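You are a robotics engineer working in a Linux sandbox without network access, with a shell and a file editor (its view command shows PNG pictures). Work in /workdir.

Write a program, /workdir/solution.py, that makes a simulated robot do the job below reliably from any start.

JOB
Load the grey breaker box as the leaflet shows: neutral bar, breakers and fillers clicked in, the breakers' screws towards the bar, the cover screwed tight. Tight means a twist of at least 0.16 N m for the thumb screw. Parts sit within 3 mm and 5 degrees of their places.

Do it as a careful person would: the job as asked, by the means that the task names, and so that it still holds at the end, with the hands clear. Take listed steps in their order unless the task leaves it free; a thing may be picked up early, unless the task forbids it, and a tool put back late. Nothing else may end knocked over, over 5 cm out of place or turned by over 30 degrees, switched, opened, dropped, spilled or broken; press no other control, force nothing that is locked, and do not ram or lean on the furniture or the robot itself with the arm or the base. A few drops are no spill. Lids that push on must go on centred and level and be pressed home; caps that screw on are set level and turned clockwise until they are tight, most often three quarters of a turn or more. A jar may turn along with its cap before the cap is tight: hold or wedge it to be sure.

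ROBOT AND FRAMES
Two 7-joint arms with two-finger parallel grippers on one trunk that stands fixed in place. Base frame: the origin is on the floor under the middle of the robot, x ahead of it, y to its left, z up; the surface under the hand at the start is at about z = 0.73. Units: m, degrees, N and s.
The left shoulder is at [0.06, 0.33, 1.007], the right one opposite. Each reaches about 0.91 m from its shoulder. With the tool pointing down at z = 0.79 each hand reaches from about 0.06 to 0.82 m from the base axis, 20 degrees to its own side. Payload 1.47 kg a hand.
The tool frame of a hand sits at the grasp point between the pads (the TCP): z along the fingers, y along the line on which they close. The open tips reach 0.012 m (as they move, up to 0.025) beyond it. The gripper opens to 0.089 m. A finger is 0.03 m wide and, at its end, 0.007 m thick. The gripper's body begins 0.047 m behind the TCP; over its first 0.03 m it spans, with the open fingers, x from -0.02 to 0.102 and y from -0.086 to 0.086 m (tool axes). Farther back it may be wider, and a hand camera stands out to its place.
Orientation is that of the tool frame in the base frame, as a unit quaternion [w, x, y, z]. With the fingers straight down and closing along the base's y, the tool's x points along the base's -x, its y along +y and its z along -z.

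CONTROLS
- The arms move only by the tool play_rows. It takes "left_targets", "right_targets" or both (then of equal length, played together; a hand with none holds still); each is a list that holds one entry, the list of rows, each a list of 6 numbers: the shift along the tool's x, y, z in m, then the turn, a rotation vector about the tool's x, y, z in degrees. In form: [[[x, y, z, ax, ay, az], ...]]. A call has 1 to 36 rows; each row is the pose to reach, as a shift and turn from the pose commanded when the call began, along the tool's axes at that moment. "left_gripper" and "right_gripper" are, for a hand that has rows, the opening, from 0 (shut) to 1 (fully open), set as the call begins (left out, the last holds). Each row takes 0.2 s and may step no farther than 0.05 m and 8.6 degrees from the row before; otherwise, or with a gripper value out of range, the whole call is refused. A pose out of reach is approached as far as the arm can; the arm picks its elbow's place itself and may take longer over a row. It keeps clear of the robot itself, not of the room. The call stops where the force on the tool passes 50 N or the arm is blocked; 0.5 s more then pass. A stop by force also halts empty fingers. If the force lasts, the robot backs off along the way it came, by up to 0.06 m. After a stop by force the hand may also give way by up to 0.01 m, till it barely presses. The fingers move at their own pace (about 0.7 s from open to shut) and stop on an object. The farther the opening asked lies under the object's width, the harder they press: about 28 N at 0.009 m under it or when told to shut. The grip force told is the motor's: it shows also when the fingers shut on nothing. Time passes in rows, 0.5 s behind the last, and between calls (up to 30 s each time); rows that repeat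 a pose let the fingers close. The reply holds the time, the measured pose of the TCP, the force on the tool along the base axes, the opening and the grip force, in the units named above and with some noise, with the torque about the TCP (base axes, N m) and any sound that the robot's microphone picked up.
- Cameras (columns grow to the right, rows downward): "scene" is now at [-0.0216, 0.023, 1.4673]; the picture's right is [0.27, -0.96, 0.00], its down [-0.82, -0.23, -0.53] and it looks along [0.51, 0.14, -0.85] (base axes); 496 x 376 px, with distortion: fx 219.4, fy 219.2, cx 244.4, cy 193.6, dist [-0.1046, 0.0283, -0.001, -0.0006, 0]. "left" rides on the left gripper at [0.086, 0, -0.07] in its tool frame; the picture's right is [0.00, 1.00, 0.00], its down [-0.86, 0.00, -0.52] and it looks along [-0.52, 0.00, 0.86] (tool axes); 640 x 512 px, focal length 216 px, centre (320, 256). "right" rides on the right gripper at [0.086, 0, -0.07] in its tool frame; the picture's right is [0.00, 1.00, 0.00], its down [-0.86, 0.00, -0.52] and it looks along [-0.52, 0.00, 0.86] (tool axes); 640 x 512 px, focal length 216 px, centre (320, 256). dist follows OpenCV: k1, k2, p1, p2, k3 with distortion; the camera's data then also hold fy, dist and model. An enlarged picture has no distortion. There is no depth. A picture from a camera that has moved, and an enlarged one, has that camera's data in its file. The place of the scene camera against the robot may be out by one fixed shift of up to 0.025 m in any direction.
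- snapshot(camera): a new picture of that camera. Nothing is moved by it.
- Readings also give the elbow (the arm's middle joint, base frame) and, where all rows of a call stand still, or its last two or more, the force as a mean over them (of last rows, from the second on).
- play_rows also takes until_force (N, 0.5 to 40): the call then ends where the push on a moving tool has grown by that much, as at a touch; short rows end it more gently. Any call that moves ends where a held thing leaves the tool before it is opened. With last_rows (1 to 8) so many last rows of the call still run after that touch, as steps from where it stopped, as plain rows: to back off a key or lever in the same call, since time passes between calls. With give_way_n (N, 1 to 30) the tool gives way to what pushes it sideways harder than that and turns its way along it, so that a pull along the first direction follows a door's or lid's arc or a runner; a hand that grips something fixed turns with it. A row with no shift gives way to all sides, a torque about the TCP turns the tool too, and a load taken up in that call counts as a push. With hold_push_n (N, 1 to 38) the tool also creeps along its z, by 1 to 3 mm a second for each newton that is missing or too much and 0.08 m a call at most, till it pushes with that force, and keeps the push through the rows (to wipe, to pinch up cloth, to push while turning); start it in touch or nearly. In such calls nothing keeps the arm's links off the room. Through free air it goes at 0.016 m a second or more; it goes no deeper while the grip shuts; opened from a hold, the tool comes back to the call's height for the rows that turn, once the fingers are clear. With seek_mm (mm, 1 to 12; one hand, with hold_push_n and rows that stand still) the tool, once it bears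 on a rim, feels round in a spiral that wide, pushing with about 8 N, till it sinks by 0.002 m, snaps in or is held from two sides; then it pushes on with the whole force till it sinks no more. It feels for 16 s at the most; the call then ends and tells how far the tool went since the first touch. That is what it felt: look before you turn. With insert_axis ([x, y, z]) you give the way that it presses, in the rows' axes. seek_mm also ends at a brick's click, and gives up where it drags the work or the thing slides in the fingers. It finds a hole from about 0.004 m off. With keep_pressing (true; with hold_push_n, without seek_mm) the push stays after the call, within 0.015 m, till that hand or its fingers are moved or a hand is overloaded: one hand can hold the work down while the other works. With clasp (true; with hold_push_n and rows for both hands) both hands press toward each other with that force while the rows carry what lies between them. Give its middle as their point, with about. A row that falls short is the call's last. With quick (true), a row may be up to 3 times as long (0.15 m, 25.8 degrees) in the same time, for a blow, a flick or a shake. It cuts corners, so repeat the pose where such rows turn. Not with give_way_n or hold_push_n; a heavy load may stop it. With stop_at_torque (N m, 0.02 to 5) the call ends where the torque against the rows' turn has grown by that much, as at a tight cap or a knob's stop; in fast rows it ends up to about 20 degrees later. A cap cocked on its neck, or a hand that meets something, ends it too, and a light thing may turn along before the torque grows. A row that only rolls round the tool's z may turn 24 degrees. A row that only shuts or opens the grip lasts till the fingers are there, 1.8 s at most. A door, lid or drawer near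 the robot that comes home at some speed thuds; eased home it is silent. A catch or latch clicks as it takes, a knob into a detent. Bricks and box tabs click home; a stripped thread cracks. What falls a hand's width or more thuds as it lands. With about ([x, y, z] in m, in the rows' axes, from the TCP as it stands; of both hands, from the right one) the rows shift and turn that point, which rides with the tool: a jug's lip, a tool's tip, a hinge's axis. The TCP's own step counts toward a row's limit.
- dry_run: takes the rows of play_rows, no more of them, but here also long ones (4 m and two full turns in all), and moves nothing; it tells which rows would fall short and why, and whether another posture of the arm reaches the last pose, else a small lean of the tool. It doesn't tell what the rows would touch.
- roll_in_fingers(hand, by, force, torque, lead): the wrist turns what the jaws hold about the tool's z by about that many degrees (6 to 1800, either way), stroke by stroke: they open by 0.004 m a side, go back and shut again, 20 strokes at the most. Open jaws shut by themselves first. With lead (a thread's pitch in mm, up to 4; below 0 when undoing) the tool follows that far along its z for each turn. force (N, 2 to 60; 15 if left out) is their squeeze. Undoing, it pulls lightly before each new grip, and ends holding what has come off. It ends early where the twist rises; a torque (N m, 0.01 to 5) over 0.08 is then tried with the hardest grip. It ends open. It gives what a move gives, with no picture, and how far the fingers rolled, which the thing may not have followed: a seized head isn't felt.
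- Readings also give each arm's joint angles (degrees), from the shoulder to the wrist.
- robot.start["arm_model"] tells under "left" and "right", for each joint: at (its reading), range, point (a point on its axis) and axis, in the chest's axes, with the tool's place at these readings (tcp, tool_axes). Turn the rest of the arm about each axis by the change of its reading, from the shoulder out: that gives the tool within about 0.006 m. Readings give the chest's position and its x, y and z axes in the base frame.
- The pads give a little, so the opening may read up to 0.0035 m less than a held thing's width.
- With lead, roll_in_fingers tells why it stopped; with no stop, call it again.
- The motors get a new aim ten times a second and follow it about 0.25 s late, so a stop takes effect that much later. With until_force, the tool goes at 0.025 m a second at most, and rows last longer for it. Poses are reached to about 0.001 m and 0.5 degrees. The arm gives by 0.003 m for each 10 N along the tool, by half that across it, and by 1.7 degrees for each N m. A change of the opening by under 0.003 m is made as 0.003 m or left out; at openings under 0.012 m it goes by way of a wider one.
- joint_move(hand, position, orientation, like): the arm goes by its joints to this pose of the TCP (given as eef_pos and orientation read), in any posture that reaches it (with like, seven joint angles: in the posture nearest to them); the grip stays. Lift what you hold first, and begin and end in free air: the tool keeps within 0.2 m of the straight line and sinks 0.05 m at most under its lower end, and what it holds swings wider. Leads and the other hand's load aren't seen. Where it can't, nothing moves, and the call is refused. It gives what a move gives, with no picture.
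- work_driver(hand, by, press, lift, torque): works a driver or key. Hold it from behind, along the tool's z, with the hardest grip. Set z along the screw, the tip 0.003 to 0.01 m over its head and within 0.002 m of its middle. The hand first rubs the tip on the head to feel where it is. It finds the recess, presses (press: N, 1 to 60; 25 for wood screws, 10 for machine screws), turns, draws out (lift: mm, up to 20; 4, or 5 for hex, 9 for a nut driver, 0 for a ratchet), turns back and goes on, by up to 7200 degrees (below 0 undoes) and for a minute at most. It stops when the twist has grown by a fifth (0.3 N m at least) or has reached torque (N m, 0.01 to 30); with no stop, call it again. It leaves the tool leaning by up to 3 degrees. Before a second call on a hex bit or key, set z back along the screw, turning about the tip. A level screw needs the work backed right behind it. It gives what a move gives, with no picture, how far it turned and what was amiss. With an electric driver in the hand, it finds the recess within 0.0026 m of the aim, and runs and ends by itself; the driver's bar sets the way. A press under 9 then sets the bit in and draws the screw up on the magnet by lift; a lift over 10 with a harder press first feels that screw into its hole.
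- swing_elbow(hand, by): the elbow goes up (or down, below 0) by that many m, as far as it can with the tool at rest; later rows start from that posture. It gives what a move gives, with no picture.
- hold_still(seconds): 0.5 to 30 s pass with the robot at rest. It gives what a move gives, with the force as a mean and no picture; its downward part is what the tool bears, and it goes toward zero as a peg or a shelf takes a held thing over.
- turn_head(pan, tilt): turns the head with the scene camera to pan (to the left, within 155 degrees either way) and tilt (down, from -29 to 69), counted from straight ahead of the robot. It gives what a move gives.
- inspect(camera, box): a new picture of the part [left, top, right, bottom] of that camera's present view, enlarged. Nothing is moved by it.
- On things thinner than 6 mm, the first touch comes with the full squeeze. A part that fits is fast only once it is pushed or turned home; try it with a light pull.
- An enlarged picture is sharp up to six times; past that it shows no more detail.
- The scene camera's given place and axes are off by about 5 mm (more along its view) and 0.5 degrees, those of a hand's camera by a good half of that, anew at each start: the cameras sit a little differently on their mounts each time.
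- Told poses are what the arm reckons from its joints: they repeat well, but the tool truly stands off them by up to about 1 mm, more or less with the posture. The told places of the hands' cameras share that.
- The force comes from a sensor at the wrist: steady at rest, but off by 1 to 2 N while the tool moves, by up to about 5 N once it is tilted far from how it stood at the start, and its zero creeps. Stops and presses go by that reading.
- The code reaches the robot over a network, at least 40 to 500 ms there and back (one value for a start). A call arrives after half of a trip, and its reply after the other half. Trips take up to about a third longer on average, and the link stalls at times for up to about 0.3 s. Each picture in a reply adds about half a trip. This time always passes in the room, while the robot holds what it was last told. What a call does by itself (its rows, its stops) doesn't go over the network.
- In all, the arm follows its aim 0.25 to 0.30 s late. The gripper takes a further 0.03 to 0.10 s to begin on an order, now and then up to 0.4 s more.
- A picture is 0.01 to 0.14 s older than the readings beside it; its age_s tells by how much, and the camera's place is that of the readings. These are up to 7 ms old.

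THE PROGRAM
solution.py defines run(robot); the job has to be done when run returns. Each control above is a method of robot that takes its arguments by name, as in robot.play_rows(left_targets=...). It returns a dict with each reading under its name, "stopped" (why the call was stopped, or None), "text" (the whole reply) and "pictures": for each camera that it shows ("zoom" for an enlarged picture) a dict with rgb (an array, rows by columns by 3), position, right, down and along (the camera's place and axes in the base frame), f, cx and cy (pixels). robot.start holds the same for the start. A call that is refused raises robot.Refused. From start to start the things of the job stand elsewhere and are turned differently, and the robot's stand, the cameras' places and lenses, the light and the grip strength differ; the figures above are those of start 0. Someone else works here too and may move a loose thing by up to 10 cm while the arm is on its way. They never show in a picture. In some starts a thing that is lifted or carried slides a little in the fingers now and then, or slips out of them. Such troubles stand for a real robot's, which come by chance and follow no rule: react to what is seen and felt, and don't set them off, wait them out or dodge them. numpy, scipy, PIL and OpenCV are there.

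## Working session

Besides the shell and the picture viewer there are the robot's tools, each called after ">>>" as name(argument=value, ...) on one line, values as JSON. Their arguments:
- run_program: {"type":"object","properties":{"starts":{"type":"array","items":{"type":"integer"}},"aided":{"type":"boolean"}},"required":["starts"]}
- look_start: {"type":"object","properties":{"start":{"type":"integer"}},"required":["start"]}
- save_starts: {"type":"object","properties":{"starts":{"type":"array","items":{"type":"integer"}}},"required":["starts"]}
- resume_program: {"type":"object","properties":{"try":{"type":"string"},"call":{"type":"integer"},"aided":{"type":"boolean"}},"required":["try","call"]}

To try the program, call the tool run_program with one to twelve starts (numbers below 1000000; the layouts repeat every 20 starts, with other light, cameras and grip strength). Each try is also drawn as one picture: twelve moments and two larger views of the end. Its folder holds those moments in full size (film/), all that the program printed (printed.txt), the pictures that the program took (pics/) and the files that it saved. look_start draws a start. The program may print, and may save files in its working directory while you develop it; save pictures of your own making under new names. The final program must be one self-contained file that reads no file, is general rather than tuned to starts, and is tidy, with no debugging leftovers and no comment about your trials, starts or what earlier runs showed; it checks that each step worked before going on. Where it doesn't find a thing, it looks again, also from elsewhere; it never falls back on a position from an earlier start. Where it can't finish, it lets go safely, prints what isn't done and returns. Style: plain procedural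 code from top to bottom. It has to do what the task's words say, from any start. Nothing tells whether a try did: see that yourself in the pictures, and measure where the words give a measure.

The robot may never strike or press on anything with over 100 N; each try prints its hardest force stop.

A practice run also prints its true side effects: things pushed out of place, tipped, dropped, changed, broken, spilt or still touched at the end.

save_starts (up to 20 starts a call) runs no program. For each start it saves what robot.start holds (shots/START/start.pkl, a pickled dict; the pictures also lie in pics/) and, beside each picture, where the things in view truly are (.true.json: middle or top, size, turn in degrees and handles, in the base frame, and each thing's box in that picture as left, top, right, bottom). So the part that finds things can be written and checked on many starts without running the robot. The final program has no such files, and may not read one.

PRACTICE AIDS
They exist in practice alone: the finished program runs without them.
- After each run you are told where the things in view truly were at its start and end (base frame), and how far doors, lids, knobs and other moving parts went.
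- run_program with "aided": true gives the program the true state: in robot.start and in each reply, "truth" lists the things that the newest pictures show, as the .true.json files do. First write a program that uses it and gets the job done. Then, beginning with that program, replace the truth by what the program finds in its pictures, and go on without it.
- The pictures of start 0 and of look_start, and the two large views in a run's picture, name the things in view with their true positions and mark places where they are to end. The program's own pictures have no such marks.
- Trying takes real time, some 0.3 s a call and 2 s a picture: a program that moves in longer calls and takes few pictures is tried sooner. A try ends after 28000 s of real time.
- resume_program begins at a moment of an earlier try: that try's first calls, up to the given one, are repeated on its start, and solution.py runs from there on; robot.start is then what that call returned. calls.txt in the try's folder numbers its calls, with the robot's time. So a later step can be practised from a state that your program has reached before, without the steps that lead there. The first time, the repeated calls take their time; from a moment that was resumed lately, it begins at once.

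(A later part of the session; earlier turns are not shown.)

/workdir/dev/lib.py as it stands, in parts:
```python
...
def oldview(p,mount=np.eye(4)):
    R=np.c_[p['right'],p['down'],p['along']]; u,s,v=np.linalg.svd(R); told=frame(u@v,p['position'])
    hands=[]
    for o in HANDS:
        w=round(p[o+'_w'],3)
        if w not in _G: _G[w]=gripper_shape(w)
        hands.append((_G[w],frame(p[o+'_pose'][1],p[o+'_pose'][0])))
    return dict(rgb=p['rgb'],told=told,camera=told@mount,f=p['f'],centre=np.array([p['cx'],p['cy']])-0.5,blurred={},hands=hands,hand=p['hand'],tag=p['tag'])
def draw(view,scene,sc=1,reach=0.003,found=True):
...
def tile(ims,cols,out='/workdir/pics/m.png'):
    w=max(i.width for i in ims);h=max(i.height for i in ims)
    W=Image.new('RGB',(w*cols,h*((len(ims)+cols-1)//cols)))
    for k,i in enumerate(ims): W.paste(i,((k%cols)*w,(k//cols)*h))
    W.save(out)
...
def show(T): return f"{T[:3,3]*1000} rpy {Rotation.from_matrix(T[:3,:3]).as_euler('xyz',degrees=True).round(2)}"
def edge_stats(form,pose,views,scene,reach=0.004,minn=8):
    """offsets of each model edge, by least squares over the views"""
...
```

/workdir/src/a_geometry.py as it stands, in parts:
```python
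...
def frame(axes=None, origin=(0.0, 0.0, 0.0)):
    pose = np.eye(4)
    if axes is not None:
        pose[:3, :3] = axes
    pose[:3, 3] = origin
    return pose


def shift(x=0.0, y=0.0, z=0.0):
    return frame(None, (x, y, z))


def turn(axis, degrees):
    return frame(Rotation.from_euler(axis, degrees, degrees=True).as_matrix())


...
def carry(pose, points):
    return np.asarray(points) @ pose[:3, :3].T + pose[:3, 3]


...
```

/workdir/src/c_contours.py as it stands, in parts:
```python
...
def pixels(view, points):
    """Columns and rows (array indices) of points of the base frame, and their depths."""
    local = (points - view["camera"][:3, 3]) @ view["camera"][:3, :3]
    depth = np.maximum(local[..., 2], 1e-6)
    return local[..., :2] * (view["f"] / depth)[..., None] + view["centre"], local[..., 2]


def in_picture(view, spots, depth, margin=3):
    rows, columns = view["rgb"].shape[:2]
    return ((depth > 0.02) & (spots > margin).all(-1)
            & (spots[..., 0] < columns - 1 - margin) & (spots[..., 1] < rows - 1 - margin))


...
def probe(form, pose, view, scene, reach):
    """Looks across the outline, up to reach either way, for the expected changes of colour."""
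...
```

View /workdir/start0/pics/000_scene.png

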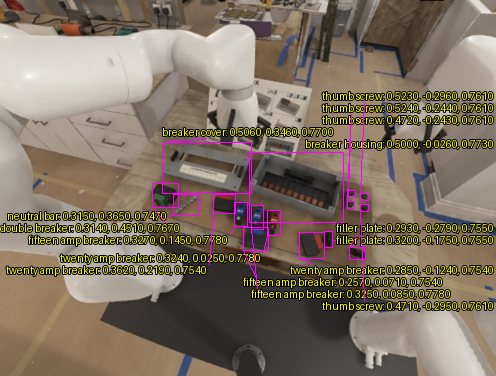

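```bash
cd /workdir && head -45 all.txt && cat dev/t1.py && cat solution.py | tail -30
```

```text
== 0 [0.4281, 0.1752, 1.0283] [0.5499, -0.2953, 1.0222] [15.9, 58.3] [0.0, 0.0001, 1.0069] [0.0, 0.0, 1.0, 0.0] [0.0, 0.0, 1.0, 0.0]
   breaker housing [0.5, -0.026, 0.773] [0.32, 0.17, 0.062] 82.0 0 [0.742, 0.804] []
   breaker cover [0.506, 0.346, 0.77] [0.328, 0.178, 0.029] -91.0 0 [0.756, 0.785] []
   neutral bar [0.315, 0.365, 0.747] [0.11, 0.01, 0.016] -30.0 90 [0.742, 0.752] []
   double breaker [0.314, 0.451, 0.767] [0.05, 0.075, 0.073] -6.0 90 [0.742, 0.792] []
   twenty amp breaker [0.324, 0.025, 0.778] [0.025, 0.075, 0.073] -91.0 0 [0.742, 0.815] []
   fifteen amp breaker [0.327, 0.145, 0.778] [0.025, 0.075, 0.073] -91.0 0 [0.742, 0.815] []
   twenty amp breaker [0.285, -0.124, 0.754] [0.025, 0.075, 0.073] 114.0 90 [0.742, 0.767] []
   twenty amp breaker [0.362, 0.219, 0.754] [0.025, 0.075, 0.073] -174.0 90 [0.742, 0.767] []
   fifteen amp breaker [0.257, 0.071, 0.754] [0.025, 0.075, 0.073] -177.0 90 [0.742, 0.767] []
   fifteen amp breaker [0.325, 0.085, 0.778] [0.025, 0.075, 0.073] -91.0 0 [0.742, 0.815] []
   filler plate [0.32, -0.175, 0.755] [0.025, 0.054, 0.027] -91.0 0 [0.742, 0.769] []
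   filler plate [0.293, -0.279, 0.755] [0.025, 0.054, 0.027] 170.0 0 [0.742, 0.769] []
   thumb screw [0.472, -0.243, 0.761] [0.023, 0.023, 0.025] -91.0 0 [0.749, 0.774] []
   thumb screw [0.524, -0.244, 0.761] [0.023, 0.023, 0.025] -91.0 0 [0.749, 0.774] []
   thumb screw [0.471, -0.295, 0.761] [0.023, 0.023, 0.025] -91.0 0 [0.749, 0.774] []
   thumb screw [0.523, -0.296, 0.761] [0.023, 0.023, 0.025] -91.0 0 [0.749, 0.774] []
== 1 [0.4206, 0.1933, 1.0711] [0.3776, -0.103, 1.0842] [14.8, 56.7] [-0.0, -0.0001, 1.007] [0.001, 0.0, 1.0, 0.0] [0.0, -0.001, 1.0, 0.0]
   breaker housing [0.556, 0.047, 0.773] [0.32, 0.17, 0.062] -93.0 0 [0.742, 0.804] []
   breaker cover [0.574, 0.406, 0.77] [0.328, 0.178, 0.029] -93.0 0 [0.756, 0.785] []
   neutral bar [0.395, 0.541, 0.747] [0.11, 0.01, 0.016] 116.0 90 [0.742, 0.752] []
   double breaker [0.366, 0.405, 0.767] [0.05, 0.075, 0.073] 180.0 90 [0.742, 0.792] []
   twenty amp breaker [0.383, 0.091, 0.778] [0.025, 0.075, 0.073] -93.0 0 [0.742, 0.815] []
   fifteen amp breaker [0.389, 0.211, 0.778] [0.025, 0.075, 0.073] -93.0 0 [0.742, 0.815] []
   twenty amp breaker [0.312, 0.044, 0.754] [0.025, 0.075, 0.073] 179.0 90 [0.742, 0.767] []
   twenty amp breaker [0.417, 0.282, 0.754] [0.025, 0.075, 0.073] 40.0 90 [0.742, 0.767] []
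   fifteen amp breaker [0.349, -0.237, 0.754] [0.025, 0.075, 0.073] -14.0 90 [0.742, 0.767] []
   fifteen amp breaker [0.406, 0.155, 0.754] [0.025, 0.075, 0.073] -56.0 90 [0.742, 0.767] []
   filler plate [0.462, -0.146, 0.755] [0.025, 0.054, 0.027] 80.0 0 [0.742, 0.769] []
   filler plate [0.408, -0.123, 0.755] [0.025, 0.054, 0.027] 173.0 0 [0.742, 0.769] []
   thumb screw [0.523, -0.181, 0.761] [0.023, 0.023, 0.025] -93.0 0 [0.749, 0.774] []
   thumb screw [0.575, -0.184, 0.761] [0.023, 0.023, 0.025] -93.0 0 [0.749, 0.774] []
   thumb screw [0.52, -0.233, 0.761] [0.023, 0.023, 0.025] -93.0 0 [0.749, 0.774] []
   thumb screw [0.572, -0.235, 0.761] [0.023, 0.023, 0.025] -93.0 0 [0.749, 0.774] []
== 2 [0.4329, 0.1632, 0.9953] [0.4002, -0.2321, 1.0546] [11.2, 56.6] [-0.0001, -0.0, 1.007] [0.0, 0.0, 1.0, 0.0] [0.001, 0.0, 1.0, 0.0]
   breaker housing [0.557, 0.02, 0.773] [0.32, 0.17, 0.062] -90.0 0 [0.742, 0.804] []
   breaker cover [0.554, 0.38, 0.77] [0.328, 0.178, 0.029] -90.0 0 [0.756, 0.785] []
   neutral bar [0.332, 0.484, 0.747] [0.11, 0.01, 0.016] 86.0 90 [0.742, 0.752] []
   double breaker [0.403, 0.308, 0.767] [0.05, 0.075, 0.073] 99.0 90 [0.742, 0.792] []
   twenty amp breaker [0.382, 0.054, 0.778] [0.025, 0.075, 0.073] -90.0 0 [0.742, 0.815] []
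   fifteen amp breaker [0.381, 0.174, 0.778] [0.025, 0.075, 0.073] -90.0 0 [0.742, 0.815] []
   twenty amp breaker [0.52, -0.332, 0.75] [0.025, 0.075, 0.073] -89.0 88 [0.73, 0.77] []
   twenty amp breaker [0.38, 0.234, 0.778] [0.025, 0.075, 0.073] -90.0 0 [0.742, 0.815] []
   fifteen amp breaker [0.353, -0.054, 0.754] [0.025, 0.075, 0.073] 33.0 90 [0.742, 0.767] []
   fifteen amp breaker [0.381, 0.114, 0.778] [0.025, 0.075, 0.073] -90.0 0 [0.742, 0.815] []
exec(open('/workdir/dev/lib.py').read())
L=pickle.load(open('runs/006_start15/log.pkl','rb'))
H=shift(0.48,0.035,0.742)@turn('z',-90)
for h in HANDS:
    V=[oldview(p) for p in L if p['hand']==h and p['tag']=='cal']
    t=time.time(); P,M,q=fit_mount(SHAPES['housing'],H,V,[]); print(h,show(P),'|',show(M),q,time.time()-t)
    if h=='left':
        V=[oldview(p,M) for p in L if p['hand']==h]
        P,q=fit(SHAPES['housing'],P,V,[],RESTING); print(show(P),q)
        edge_stats(SHAPES['housing'],P,V,[],minn=25)
        tile([draw(v,[(SHAPES['housing'],P)],1.4) for v in (V[0],V[1],V[12],V[20])],2)
    pickle.dump(LOG, open('log.pkl', 'wb'))
def go2(robot, pl, Rl, pr, Rr):
    rows = {}
    n = 1
    D = {}
    for h, p, R in (('left', pl, Rl), ('right', pr, Rr)):
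        p0, R0 = pose(h)
        d = R0.T @ (np.array(p) - p0); w = Rot.from_matrix(R0.T @ R).as_rotvec(degrees=True)
        n = max(n, int(np.ceil(max(np.linalg.norm(d) / .04, np.linalg.norm(w) / 8)))); D[h] = np.r_[d, w]
    r = upd(robot.play_rows(**{h + '_targets': [[[float(v) for v in D[h] * min(1, (i + 1) / n)] for i in range(n + 2)]] for h in D}))
    if r['stopped']: print(r['stopped'])
def run(robot):
    upd(robot.start)
    T = [t for t in robot.start['truth'] if t['name'] == 'breaker housing'][0]
    H = np.array(T['centre'])
    C = [t for t in robot.start['truth'] if t['name'] == 'breaker cover'][0]['centre']
    x = C[0] - 0.15
    for yl, yr in ((0.52, 0.06), (0.32, -0.14), (0.12, -0.34)):
        go2(robot, [x, yl, 0.97], ry(10) @ DOWN, [x, yr, 0.97], ry(10) @ DOWN) if False else go2(robot, [x + 0.06, yl, 0.97], DOWN, [x + 0.06, yr, 0.97], DOWN)
        snap(robot, 'left', 'survey'); snap(robot, 'right', 'survey')
    for h, o, sg in (('left', 'right', 1), ('right', 'left', -1)):
        go(robot, o, [0.40, -sg * 0.45, 1.0], DOWN)
        for yaw, tilt, roll, dist, lean in [(0, 0, 0, .25, 15), (0, -22, 0, .25, 10), (90, 0, 0, .28, 15), (180, 0, 0, .25, 15), (180, 25, 0, .25, 18)]:
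            R = rz(sg * yaw) @ rx(roll) @ ry(tilt) @ DOWN
            p = aim(H, R, dist, lean); p[0] = min(p[0], 0.6)
            r = go(robot, h, p, R); settle(robot)
            print(h, yaw, r['stopped'], r[h + '_joint angles'], np.round(pose(h)[0] - p, 4))
            snap(robot, h, 'cal')
        go(robot, h, [0.45, sg * 0.25, 1.0], rz(sg * 170) @ DOWN)
    dump()
```

```bash
cd /workdir && grep -A17 "== 15 " all.txt && python - <<'E'
exec(open('/workdir/dev/lib.py').read())
L=pickle.load(open('runs/007_start15/log.pkl','rb'))
import collections
for k,p in enumerate(L): print(k,p['hand'][0],p['tag'],round(p['f']),end=' | ')
E
cat dev/show.py dev/rect.py
```

```text
== 15 [0.4512, 0.2351, 1.0509] [0.4247, -0.1844, 1.0664] [12.8, 60.9] [-0.0, 0.0001, 1.0068] [0.0, 0.0, 1.0, 0.0] [0.001, 0.0, 1.0, 0.0]
   breaker housing [0.48, 0.035, 0.773] [0.32, 0.17, 0.062] -90.0 0 [0.742, 0.804] []
   breaker cover [0.48, 0.395, 0.77] [0.328, 0.178, 0.029] -90.0 0 [0.756, 0.785] []
   neutral bar [0.261, 0.402, 0.747] [0.11, 0.01, 0.016] -82.0 90 [0.742, 0.752] []
   double breaker [0.337, 0.349, 0.767] [0.05, 0.075, 0.073] 8.0 90 [0.742, 0.792] []
   twenty amp breaker [0.305, 0.07, 0.778] [0.025, 0.075, 0.073] -90.0 0 [0.742, 0.815] []
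   fifteen amp breaker [0.327, 0.193, 0.754] [0.025, 0.075, 0.073] -73.0 90 [0.742, 0.767] []
   twenty amp breaker [0.3, 0.008, 0.754] [0.025, 0.075, 0.073] 92.0 90 [0.742, 0.767] []
   twenty amp breaker [0.305, 0.25, 0.778] [0.025, 0.075, 0.073] -90.0 0 [0.742, 0.815] []
   fifteen amp breaker [0.244, -0.178, 0.754] [0.025, 0.075, 0.073] 75.0 90 [0.742, 0.767] []
   fifteen amp breaker [0.305, 0.13, 0.778] [0.025, 0.075, 0.073] -90.0 0 [0.742, 0.815] []
   filler plate [0.368, -0.217, 0.755] [0.025, 0.054, 0.027] 0.0 0 [0.742, 0.769] []
   filler plate [0.297, -0.214, 0.755] [0.025, 0.054, 0.027] 6.0 0 [0.742, 0.769] []
   thumb screw [0.459, -0.194, 0.761] [0.023, 0.023, 0.025] -90.0 0 [0.749, 0.774] []
   thumb screw [0.511, -0.194, 0.761] [0.023, 0.023, 0.025] -90.0 0 [0.749, 0.774] []
   thumb screw [0.459, -0.246, 0.761] [0.023, 0.023, 0.025] -90.0 0 [0.749, 0.774] []
   thumb screw [0.511, -0.246, 0.761] [0.023, 0.023, 0.025] -90.0 0 [0.749, 0.774] []
== 16 [0.4867, 0.1059, 1.0373] [0.4146, -0.2626, 1.0978] [-1.8, 54.7] [0.0002, -0.0, 1.007] [0.001, 0.0, 1.0, 0.0] [0.0, 0.0, 1.0, 0.0]
0 l cal 216 | 1 l bar 904 | 2 l dbl 1002 | 3 l up 885 | 4 l cal 216 | 5 l bar 1140 | 6 l dbl 1006 | 7 l up 714 | 8 l cal 216 | 9 l bar 1162 | 10 l dbl 922 | 11 l up 814 | 12 l cal 216 | 13 l bar 1032 | 14 l dbl 864 | 15 l up 1002 | 16 l cal 216 | 17 l bar 838 | 18 l dbl 910 | 19 l up 1085 | 20 l cal 216 | 21 l cov 1074 | 22 l cov 629 | 23 l cal 216 | 24 l cov 858 | 25 l cov 858 | 26 l cal 216 | 27 l cov 851 | 28 l cov 854 | 29 l cal 216 | 30 l cov 632 | 31 l cov 1080 | 32 l cal 216 | 33 l cov 858 | 34 l cov 854 | 35 l cal 216 | 36 l cov 858 | 37 l cov 858 | 38 r cal 216 | 39 r lie 756 | 40 r fil 1280 | 41 r scr 1129 | 42 r fil 1280 | 43 r cal 216 | 44 r lie 785 | 45 r fil 1280 | 46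 r scr 1040 | 47 r fil 1280 | 48 r cal 216 | 49 r lie 934 | 50 r fil 1280 | 51 r scr 898 | 52 r fil 1280 | 53 r cal 216 | 54 r lie 1024 | 55 r fil 1269 | 56 r scr 848 | 57 r fil 1280 | 58 r cal 216 | 59 r lie 910 | 60 r fil 1280 | 61 r scr 1006 | 62 r fil 1280 | 63 r grip 579 | 64 r grip 579 | 65 r grip 579 | 66 l own 216 | 67 r grip 579 | 68 l own 216 | 69 r grip 579 | 70 l own 216 | 71 r grip 579 | 72 l own 216 | 73 r grip 579 | 74 r grip 579 | 75 r grip 579 | 76 r grip 579 | 77 r grip 579 | 78 r grip 579 | 79 r grip 579 | 80 r grip 579 | import sys,pickle
from PIL import Image, ImageDraw
L=pickle.load(open(sys.argv[1],'rb')); tags=sys.argv[2].split(','); cols=int(sys.argv[3]); sc=float(sys.argv[4])
sel=[(i,p) for i,p in enumerate(L) if p['tag'] in tags or str(i) in tags]
w,h=int(640*sc),int(512*sc)
W=Image.new('RGB',(w*cols,h*((len(sel)+cols-1)//cols)))
for k,(i,p) in enumerate(sel):
    im=Image.fromarray(p['rgb']).resize((w,h),Image.LANCZOS); ImageDraw.Draw(im).text((3,3),f"{i} {p['tag']}",fill=(255,255,0)); W.paste(im,((k%cols)*w,(k//cols)*h))
W.save(sys.argv[5] if len(sys.argv)>5 else 'pics/m.png')
import sys; sys.path.insert(0,'/workdir/dev')
from ba import *
from PIL import Image, ImageDraw
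CAL15={'left':np.r_[np.array([-1.3,1.66,2.1])/1000,np.radians([-0.09,0.075,0.015])],'right':np.r_[np.array([-1.54,2.27,3.67])/1000,np.radians([0.134,-0.242,0.064])]}
def rect(p,x,o,a,b,ra,rb,ppm=4,grid=10):
    A=np.arange(ra[0],ra[1],1/ppm); B=np.arange(rb[0],rb[1],1/ppm)
    P=np.asarray(o)+A[None,:,None]/1000*np.asarray(a)+B[:,None,None]/1000*np.asarray(b)
    uv=(pr(p,x,P)-0.5).astype(np.float32)
    im=cv2.remap(p['rgb'],uv[...,0],uv[...,1],cv2.INTER_CUBIC)
    im=(255*(im/255.)**0.7).astype(np.uint8)
    I=Image.fromarray(im); d=ImageDraw.Draw(I,'RGBA')
    for g in range(int(np.ceil(ra[0]/grid))*grid,int(ra[1]),grid):
        u=(g-ra[0])*ppm; d.line([u,0,u,I.height],fill=(0,255,255,70)); d.text((u+1,0),str(g),fill=(255,0,0))
    for g in range(int(np.ceil(rb[0]/grid))*grid,int(rb[1]),grid):
        u=(g-rb[0])*ppm; d.line([0,u,I.width,u],fill=(0,255,255,70)); d.text((0,u+1),str(g),fill=(255,0,0))
    return I
def tile(ims,cols,out='/workdir/pics/m.png'):
    w=max(i.width for i in ims);h=max(i.height for i in ims)
    W=Image.new('RGB',(w*cols,h*((len(ims)+cols-1)//cols)))
    for k,i in enumerate(ims): W.paste(i,((k%cols)*w,(k//cols)*h))
    W.save(out)
```

```bash
cd /workdir && cat >> dev/lib.py <<'E'
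def mk(t,r): return frame(Rotation.from_rotvec(np.radians(r)).as_matrix(),np.array(t)/1000)
M15={'left':mk([-1.3,1.66,2.1],[-.09,.075,.015]),'right':mk([-1.54,2.27,3.67],[.134,-.242,.064])}
def crop(view,P,half,scene=(),size=400,gamma=0.75):
    uv,d=pixels(view,np.asarray(P)); w=half*view['f']/d; sc=size/2/w
    A=np.array([[sc,0,size/2-sc*uv[0]],[0,sc,size/2-sc*uv[1]]])
    im=cv2.warpAffine(view['rgb'],A,(size,size),flags=cv2.INTER_CUBIC)
    I=Image.fromarray((255*(im/255.)**gamma).astype(np.uint8)); dr=ImageDraw.Draw(I)
    scene=list(scene)
    for i,(form,pose) in enumerate(scene):
        f=probe(form,pose,view,scene[:i]+scene[i+1:],0.003)
        if not f: continue
        q=pixels(view,f['points'])[0]*sc+A[:,2]
        fl=np.maximum(0.35*MM,0.55*f['pixel'])
        m=(np.sqrt(f['strengths'])*np.exp(-0.5*(f['offsets']/(1.6*fl[:,None]))**2)).max(1)
        for (u,v),k in zip(q,m): dr.ellipse([u-1,v-1,u+1,v+1],fill=(0,255,0) if k>0.5 else (255,0,255))
    return I
E
cat > dev/t2.py <<'E'
exec(open('/workdir/dev/lib.py').read())
L=pickle.load(open('runs/007_start15/log.pkl','rb'))
V=lambda *t:[oldview(p,M15[p['hand']]) for p in L if p['tag'] in t]
ims=[]
for name,tag,P,half in (('red','up',shift(.305,.25,.742)@turn('z',-90),.065),('filler','fil',shift(.368,-.217,.742),.04),('screw','scr',shift(.459,-.194,.749),.07)):
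    vs=V(tag); P,q=fit(SHAPES[name],P,vs,[],RESTING); print(name,show(P),q); edge_stats(SHAPES[name],P,vs,[])
    sel=[v for v in vs if in_picture(v,*pixels(v,P[:3,3]),margin=100)][:4]
    ims+=[crop(v,carry(P,SHAPES[name]['middle']),half,[(SHAPES[name],P)]) for v in sel]
tile(ims,4)
E
python dev/t2.py
```

```text
red [304.9982 249.4719 741.9973] rpy [ -0.01  -0.12 -89.86] 0.7177827919989639
   ['*', -22.0, 45.0] 8 y=-22.21(0.3) z=44.97(2.1)
   ['*', -22.0, 61.5] 28 y=-22.01(0.1) z=61.45(0.5)
   ['*', -37.5, 43.0] 32 y=-37.34(0.1) z=43.83(0.4)
   ['*', -37.5, 6.5] 8 y=-35.45(0.2) z=6.61(2.1)
   ['*', 12.0, 63.5] 10 y=10.74(0.2) z=64.65(1.3)
   ['*', 12.0, 70.5] 14 y=11.67(0.2) z=70.05(0.7)
   ['*', 22.0, 45.0] 8 y=21.90(0.3) z=45.02(2.1)
   ['*', 22.0, 61.5] 32 y=22.14(0.1) z=60.85(0.4)
   ['*', 3.0, 63.5] 15 y=3.34(0.2) z=61.68(0.7)
   ['*', 3.0, 70.5] 9 y=3.48(0.2) z=71.15(1.0)
   ['*', 37.5, 43.0] 22 y=37.85(0.2) z=42.34(0.5)
   ['*', 37.5, 6.5] 8 y=35.72(0.3) z=6.61(2.1)
   [-11.4, '*', 1.5] 73 x=-10.79(0.2) z=0.58(0.4)
   [-12.1, '*', 45.0] 75 x=-12.33(0.1) z=44.72(0.2)
   [-12.1, -22.0, '*'] 23 x=-12.42(0.3) y=-22.05(0.2)
   [-12.1, 22.0, '*'] 24 x=-12.25(0.1) y=22.11(0.1)
   [-12.4, '*', 6.5] 12 x=-9.14(0.2) z=5.04(2.0)
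   [-12.4, -37.5, '*'] 48 x=-12.42(0.2) y=-37.62(0.1)
   [-12.4, 37.5, '*'] 48 x=-11.97(0.1) y=37.78(0.1)
   [-7.4, '*', 63.5] 15 x=-7.25(0.3) z=62.91(0.5)
   [11.1, '*', 63.5] 23 x=11.94(0.3) z=62.55(0.5)
   [11.4, '*', 45.0] 11 x=12.07(1.0) z=44.59(1.4)
   [12.1, '*', 61.5] 29 x=12.73(0.2) z=60.44(0.5)
   [12.4, '*', 43.0] 14 x=12.15(0.3) z=44.17(0.7)
   [12.4, -37.5, '*'] 12 x=12.27(2.1) y=-36.52(0.3)
filler [ 368.2267 -217.2868  744.1279] rpy [ 0.   -0.03 -0.19] 0.775997196200311
   ['*', -27.0, 6.0] 24 y=-26.86(0.1) z=7.74(1.1)
   ['*', -27.0, 8.5] 94 y=-26.71(0.1) z=9.99(0.3)
   ['*', 27.0, 6.0] 34 y=26.94(0.1) z=8.49(0.7)
   ['*', 27.0, 8.5] 84 y=26.88(0.1) z=9.31(0.3)
   [-11.5, '*', 0.0] 88 x=-12.70(0.1) z=3.64(0.3)
   [-12.4, '*', 6.0] 46 x=-12.11(0.1) z=6.43(0.4)
   [-12.4, '*', 8.5] 105 x=-12.23(0.1) z=8.56(0.2)
   [-6.0, '*', 26.0] 39 x=-7.11(0.2) z=23.06(0.5)
   [11.5, '*', 0.0] 57 x=9.88(0.2) z=-3.42(0.5)
   [12.4, '*', 6.0] 60 x=12.03(0.1) z=6.42(0.4)
   [12.4, '*', 8.5] 75 x=11.97(0.1) z=9.26(0.3)
   [6.0, '*', 26.0] 52 x=6.85(0.2) z=23.73(0.5)
screw [ 459.3156 -194.3809  749.6962] rpy [  0.01  -0.   -10.52] 0.8153500643486546
   [-11.1, 3.0, '*'] 8 x=-11.31(0.3) y=4.24(1.4)
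   [3.0, -11.1, '*'] 8 x=3.34(2.0) y=-11.15(0.8)
```

View /workdir/pics/m.png

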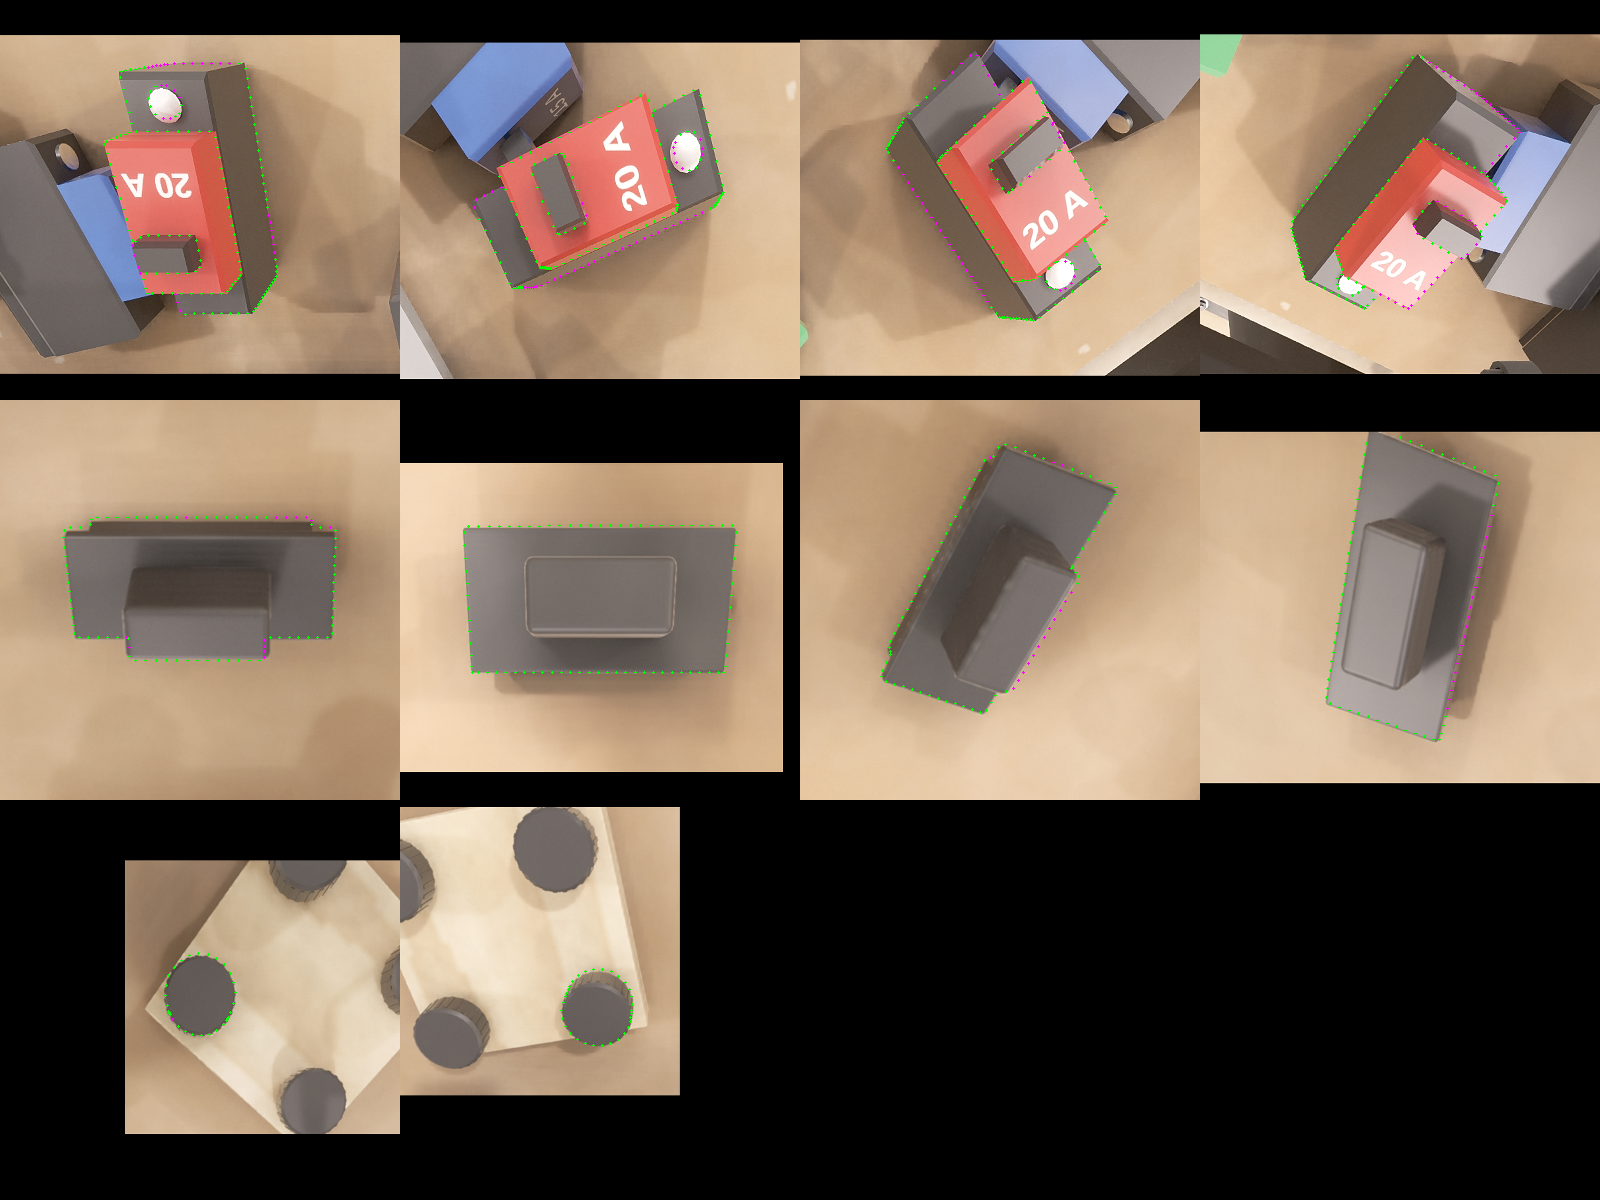

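```bash
cd /workdir && cat >> dev/lib.py <<'E'
def lying(form,x,y,yaw,side,z=0.742):
    R=turn('z',yaw)@turn('y',90*side); c=carry(R,form['corners']); m=carry(R,form['middle'])
    return shift(x-m[0],y-m[1],z-c[:,2].min())@R
def best_lying(form,x,y,vs):
    res=[]
    for side in (1,-1):
        for yaw in range(0,360,15):
            P,q=fit(form,lying(form,x,y,yaw,side),vs[:3],[],RESTING,(8,4)); res.append((q,P))
    P=max(res,key=lambda r:r[0])[1]
    return fit(form,P,vs,[],RESTING)
E
cat > dev/t2.py <<'E'
exec(open('/workdir/dev/lib.py').read())
L=pickle.load(open('runs/007_start15/log.pkl','rb'))
V=lambda *t:[oldview(p,M15[p['hand']]) for p in L if p['tag'] in t]
ims=[]
for name,tag,xy,half in (('blue','lie',(.244,-.178),.06),('green','dbl',(.337,.349),.06),('bar','bar',(.261,.402),.06)):
    vs=V(tag); P,q=best_lying(SHAPES[name],*xy,vs); print(name,show(P),q); edge_stats(SHAPES[name],P,vs,[],minn=12)
    ims+=[crop(v,carry(P,SHAPES[name]['middle']),half,[(SHAPES[name],P)]) for v in vs[:4]]
tile(ims,4)
E
python dev/t2.py
```

```text
blue [ 259.9687 -145.8402  756.4578] rpy [ 179.19  -89.91 -114.17] 0.6081747305550314
   ['*', -21.0, 63.5] 14 y=-20.21(0.3) z=63.21(0.2)
   ['*', -36.2, -0.0] 21 y=-35.14(0.3) z=-0.21(0.1)
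   ['*', 3.8, 72.5] 12 y=3.71(0.4) z=72.02(0.3)
   [-10.4, '*', 0.0] 20 x=-10.40(2.1) z=-0.03(0.1)
   [-12.1, -22.0, '*'] 19 x=-14.00(0.6) y=-21.73(0.1)
   [-12.4, -37.5, '*'] 18 x=-10.99(1.7) y=-38.94(0.4)
   [10.4, '*', 0.0] 95 x=9.65(0.3) z=-0.34(0.1)
   [11.1, '*', 63.5] 56 x=11.70(0.4) z=63.46(0.1)
   [11.4, '*', 45.0] 58 x=14.00(0.5) z=45.11(0.1)
   [12.1, '*', 45.0] 30 x=12.72(0.8) z=45.44(0.1)
   [12.1, 22.0, '*'] 30 x=12.25(0.3) y=21.98(0.2)
   [12.4, 37.5, '*'] 12 x=11.35(0.8) y=37.74(0.3)
green [372.4847 354.128  766.5607] rpy [-158.54  -89.85  167.3 ] 0.6757561629846452
   ['*', -21.0, 63.5] 32 y=-20.81(0.1) z=63.07(0.1)
   ['*', -22.0, 45.0] 34 y=-20.77(0.6) z=44.00(0.8)
   ['*', -22.0, 61.5] 17 y=-22.14(0.5) z=61.53(2.1)
   ['*', -36.5, 45.0] 22 y=-37.45(0.5) z=42.46(0.4)
   ['*', -37.5, 43.0] 13 y=-37.72(0.8) z=43.08(2.0)
   ['*', 11.2, 72.5] 38 y=10.94(0.1) z=72.41(0.1)
   ['*', 12.0, 63.5] 13 y=12.05(2.1) z=63.14(0.3)
   ['*', 21.0, 63.5] 25 y=20.64(0.1) z=63.27(0.1)
   ['*', 22.0, 45.0] 18 y=21.14(1.2) z=44.70(1.6)
   ['*', 3.0, 63.5] 26 y=3.98(0.2) z=62.80(0.1)
   ['*', 3.8, 72.5] 13 y=3.93(1.8) z=72.30(1.1)
   ['*', 36.5, 45.0] 42 y=36.02(0.1) z=45.04(0.1)
   ['*', 37.5, 6.5] 17 y=37.36(0.1) z=6.51(2.1)
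   [-23.8, '*', 63.5] 22 x=-24.87(0.7) z=63.42(0.1)
   [-24.8, -22.0, '*'] 12 x=-25.26(1.0) y=-21.93(0.1)
   [23.1, '*', -0.0] 57 x=26.04(0.4) z=1.98(0.2)
   [23.8, '*', 63.5] 28 x=24.73(0.5) z=63.29(0.1)
   [24.1, '*', 45.0] 22 x=24.19(2.1) z=45.55(0.4)
   [24.8, '*', 45.0] 60 x=24.61(0.3) z=45.21(0.1)
   [24.8, -22.0, '*'] 15 x=24.43(0.7) y=-22.20(0.2)
   [24.8, 22.0, '*'] 24 x=25.16(0.4) y=21.98(0.1)
   [25.1, -37.5, '*'] 43 x=24.71(0.4) y=-37.54(0.1)
   [25.1, 37.5, '*'] 47 x=25.22(0.3) y=37.53(0.1)
bar [250.4978 412.4334 796.9396] rpy [154.34 -89.99  52.05] 0.2006765837393632
   ['*', -4.2, -0.0] 36 y=-8.74(0.8) z=2.91(0.3)
   ['*', 4.2, -0.0] 23 y=2.27(0.5) z=-1.05(0.3)
   ['*', 5.0, 16.0] 19 y=2.66(0.7) z=17.02(0.3)
```

View /workdir/pics/m.png

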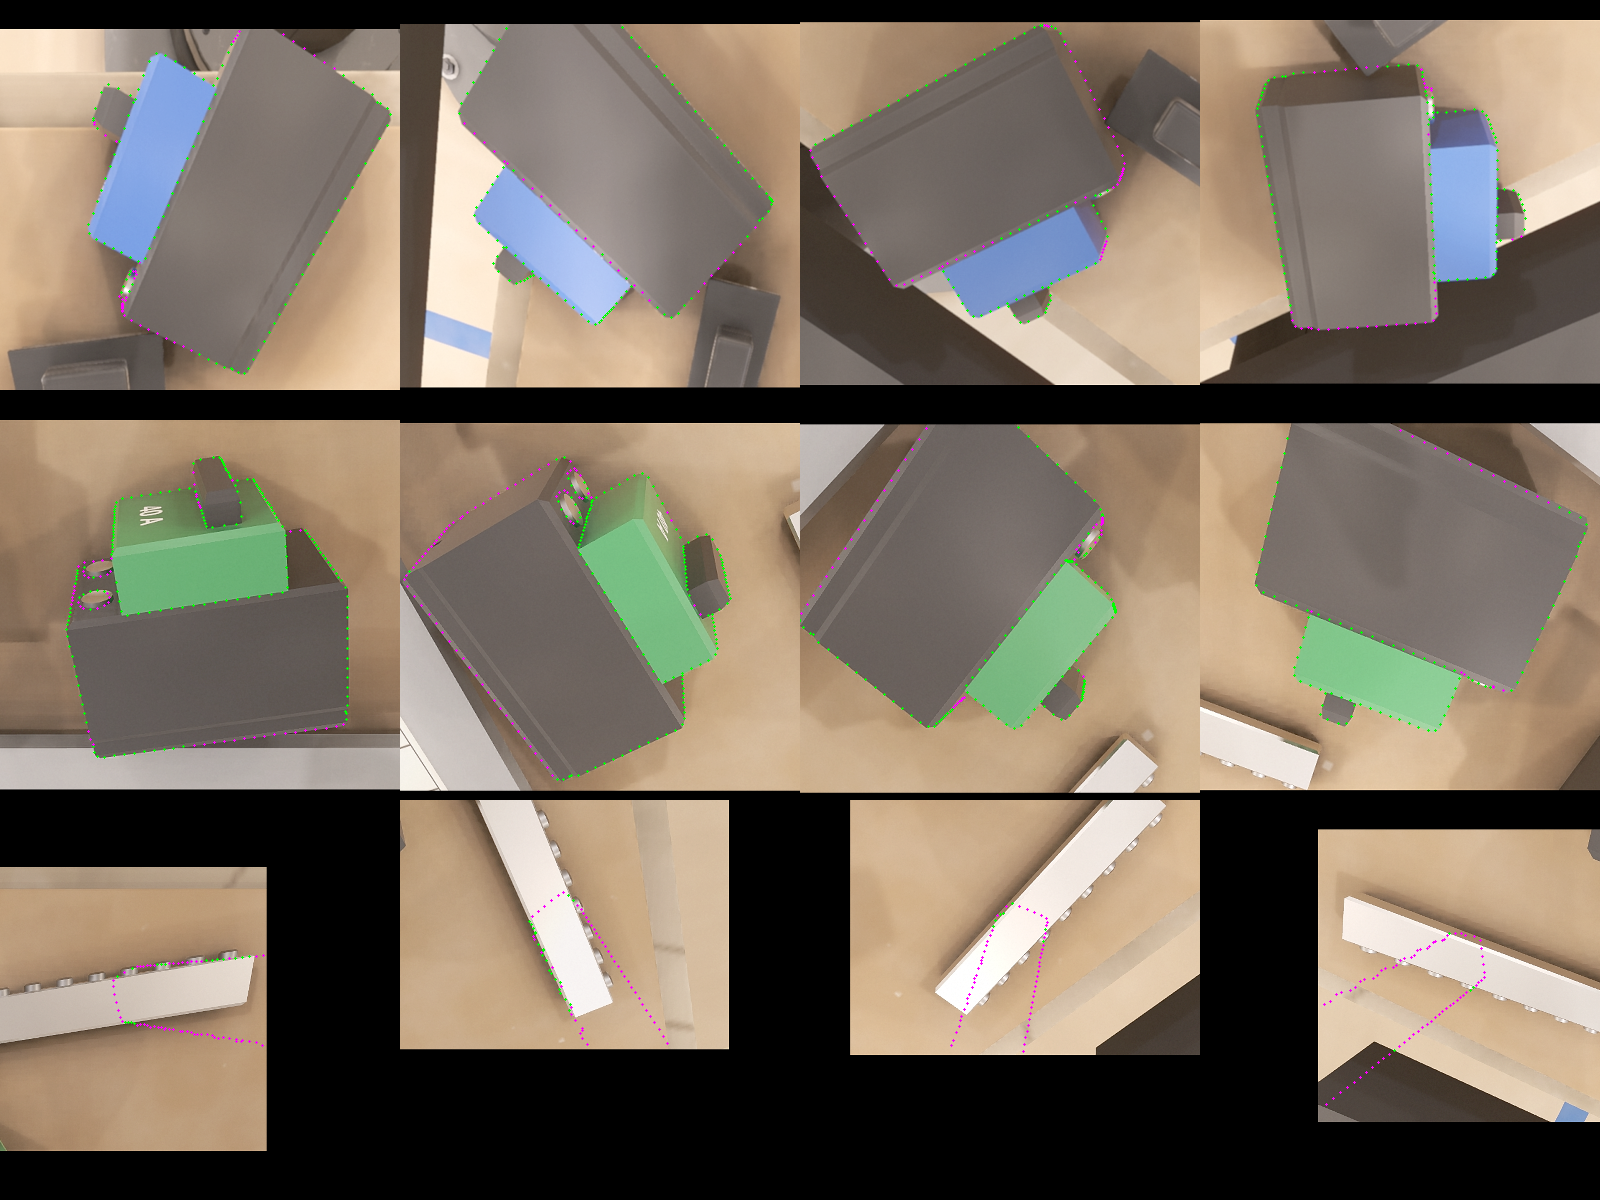

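```bash
cd /workdir && sed -i "s/R=turn('z',yaw)@turn('y',90\*side);/R=turn('z',yaw)@turn('x' if form is SHAPES['bar'] else 'y',90*side);/" dev/lib.py && cat > dev/t2.py <<'E'
exec(open('/workdir/dev/lib.py').read())
L=pickle.load(open('runs/007_start15/log.pkl','rb'))
V=lambda *t:[oldview(p,M15[p['hand']]) for p in L if p['tag'] in t]
ims=[]
vs=V('bar'); P,q=best_lying(SHAPES['bar'],.261,.402,vs); print(show(P),q); edge_stats(SHAPES['bar'],P,vs,[],minn=6)
ims+=[crop(v,carry(P,SHAPES['bar']['middle']),.05,[(SHAPES['bar'],P)]) for v in vs[:4]]
vs=V('cov'); P,q=fit(SHAPES['cover'],shift(.48,.395,.756)@turn('z',-90),vs,[],RESTING); print(show(P),q); edge_stats(SHAPES['cover'],P,vs,[],minn=6)
ims+=[draw(v,[(SHAPES['cover'],P)],0.625) for v in vs[:8]]
tile(ims,4)
vs=V('scr'); P,q=fit(SHAPES['rack'],shift(.485,-.22,.742)@turn('z',-90),vs,[],RESTING); print(show(P),q); edge_stats(SHAPES['rack'],P,vs,[],minn=6)
S=pickle.load(open('shots/0/start.pkl','rb')); print(S['arm_model']['left']); print(S['arm_model']['right']['tcp'],[k for k in S])
E
python dev/t2.py; head -12 runs/008_start1/printed.txt
```

```text
[268.9018 403.1024 746.3493] rpy [ 89.98   0.   -81.77] 0.7042096212144512
   ['*', -4.2, 0.0] 138 y=4.85(0.2) z=-0.15(0.0)
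   ['*', -5.0, 16.0] 19 y=-4.99(2.1) z=15.81(0.1)
   ['*', 4.2, 0.0] 36 y=4.17(2.1) z=0.25(0.2)
   ['*', 5.0, 16.0] 69 y=5.27(0.3) z=15.57(0.1)
   [-54.2, '*', 0.0] 9 x=-53.27(0.7) z=0.90(0.2)
   [-55.0, 5.0, '*'] 20 x=-54.95(0.4) y=5.04(0.6)
   [55.0, '*', 16.0] 8 x=55.19(0.2) z=14.70(0.4)
   [55.0, -5.0, '*'] 18 x=55.14(0.1) y=4.02(0.7)
[481.0227 394.7619 758.1339] rpy [ -0.05   0.07 -89.99] 0.5581997956515254
   ['*', -25.0, 28.0] 11 y=-25.83(0.1) z=25.15(0.3)
   ['*', -26.0, 7.0] 86 y=-25.98(0.0) z=6.54(0.2)
   ['*', -26.0, 7.1] 24 y=-26.22(1.1) z=6.97(1.8)
   ['*', -68.0, 7.1] 18 y=-66.43(0.3) z=4.72(1.3)
   ['*', -89.0, 7.0] 90 y=-89.69(0.1) z=6.38(0.1)
   ['*', -9.0, 4.0] 131 y=-8.69(0.0) z=6.14(0.1)
   ['*', -9.0, 7.0] 68 y=-8.90(0.1) z=6.40(0.1)
   ['*', 25.0, 28.0] 11 y=23.70(0.1) z=25.14(0.3)
   ['*', 37.0, 4.0] 162 y=36.89(0.0) z=5.86(0.1)
   ['*', 37.0, 7.0] 34 y=37.16(1.0) z=6.92(1.9)
   ['*', 89.0, 7.0] 82 y=88.12(0.1) z=6.29(0.1)
   [-100.0, '*', 7.1] 20 x=-99.88(0.2) z=7.06(0.5)
   [-128.0, '*', 4.0] 48 x=-127.63(0.2) z=5.77(0.3)
   [-143.0, '*', 7.0] 40 x=-143.49(0.4) z=7.34(0.6)
   [-143.0, -25.0, '*'] 16 x=-144.06(0.2) y=-25.74(0.1)
   [-143.0, 25.0, '*'] 16 x=-143.92(0.2) y=23.59(0.1)
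   [-155.0, '*', 28.0] 40 x=-154.27(0.4) z=26.01(0.5)
   [-164.0, '*', 7.0] 74 x=-163.61(0.3) z=6.86(0.4)
   [100.0, '*', 7.1] 14 x=99.90(0.2) z=7.15(0.6)
   [128.0, '*', 4.0] 48 x=127.60(0.2) z=5.87(0.3)
   [143.0, '*', 7.0] 40 x=143.32(0.4) z=7.61(0.6)
   [143.0, -25.0, '*'] 16 x=144.11(0.2) y=-25.64(0.1)
   [143.0, 25.0, '*'] 16 x=144.32(0.2) y=23.77(0.1)
   [164.0, '*', 7.0] 77 x=163.63(0.3) z=6.84(0.4)
[ 485. -220.  742.] rpy [  0.   0. -90.] 0.0
{'at': [39.24, -15.85, -14.57, 122.63, -4.13, 72.81, -153.57], 'range': [[-175.0, 175.0], [-116.0, 118.0], [-175.0, 175.0], [-3.0, 181.0], [-175.0, 175.0], [-95.0, 178.0], [-175.0, 175.0]], 'point': [[0.06, 0.33, 0.0], [0.06, 0.33, 0.0], [-0.002, 0.3806, 0.2819], [0.0442, 0.3599, 0.2957], [0.3602, 0.2091, 0.2682], [0.3602, 0.2091, 0.2682], [0.4282, 0.1754, 0.1711]], 'axis': [[0.0, 0.0, -1.0], [0.6326, 0.7745, 0.0], [0.2115, -0.1728, -0.962], [0.4248, 0.9027, -0.0687], [-0.8554, 0.4251, 0.2961], [0.4451, 0.8955, 0.0], [0.0005, -0.0003, 1.0]], 'slides': [False, False, False, False, False, False, False], 'tcp': [0.4281, 0.1754, 0.0213], 'tool_axes': [[-1.0, -0.0001, 0.0005], [-0.0001, 1.0, 0.0003], [-0.0005, 0.0003, -1.0]]}
[0.5498, -0.2952, 0.0152] ['stopped', 'text', 'clock', 'left_eef_pos', 'left_orientation', 'left_contact_force', 'left_wrist_torque', 'left_grip_width', 'left_grasp_force', 'left_joint angles', 'left_elbow', 'right_eef_pos', 'right_orientation', 'right_contact_force', 'right_wrist_torque', 'right_grip_width', 'right_grasp_force', 'right_joint angles', 'right_elbow', 'chest position', 'chest axes', 'head pan, tilt', 'pictures', 'arm_model']
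left 0 None [164.0, -39.7, -117.7, 86.7, -35.7, 75.5, -130.0] [ 0.0002  0.0001 -0.0001]
left 0 None [145.0, -15.1, -106.5, 118.8, -40.0, 45.2, -118.2] [-0.0004  0.0001 -0.0006]
left 90 None [161.4, -29.8, -120.0, 91.8, -26.4, 73.9, -44.3] [-0.0002  0.0004  0.0005]
left 180 None [162.7, -27.9, -121.7, 98.3, -25.4, 68.2, 47.8] [ 0.0002 -0.0003  0.    ]
left 180 None [149.6, 3.1, -112.3, 133.5, -24.4, 29.9, 57.3] [0.0004 0.0005 0.0002]
right 0 None [56.2, 39.1, -30.8, 70.6, 19.4, 75.6, -153.9] [-0.0029  0.001  -0.0006]
right 0 None [82.5, 20.2, -44.1, 106.5, -0.9, 42.0, -137.2] [0.0006 0.0002 0.0006]
right 90 None [68.8, 38.0, -49.1, 75.2, 28.4, 79.4, -69.4] [ 0.     -0.0003 -0.0006]
right 180 None [81.6, 45.2, -65.2, 81.4, 41.1, 79.0, 15.7] [-0.      0.0001 -0.0004]
right 180 None [119.7, 44.6, -82.1, 117.4, 40.3, 41.7, 20.2] [-0.0004 -0.0012 -0.0001]
```

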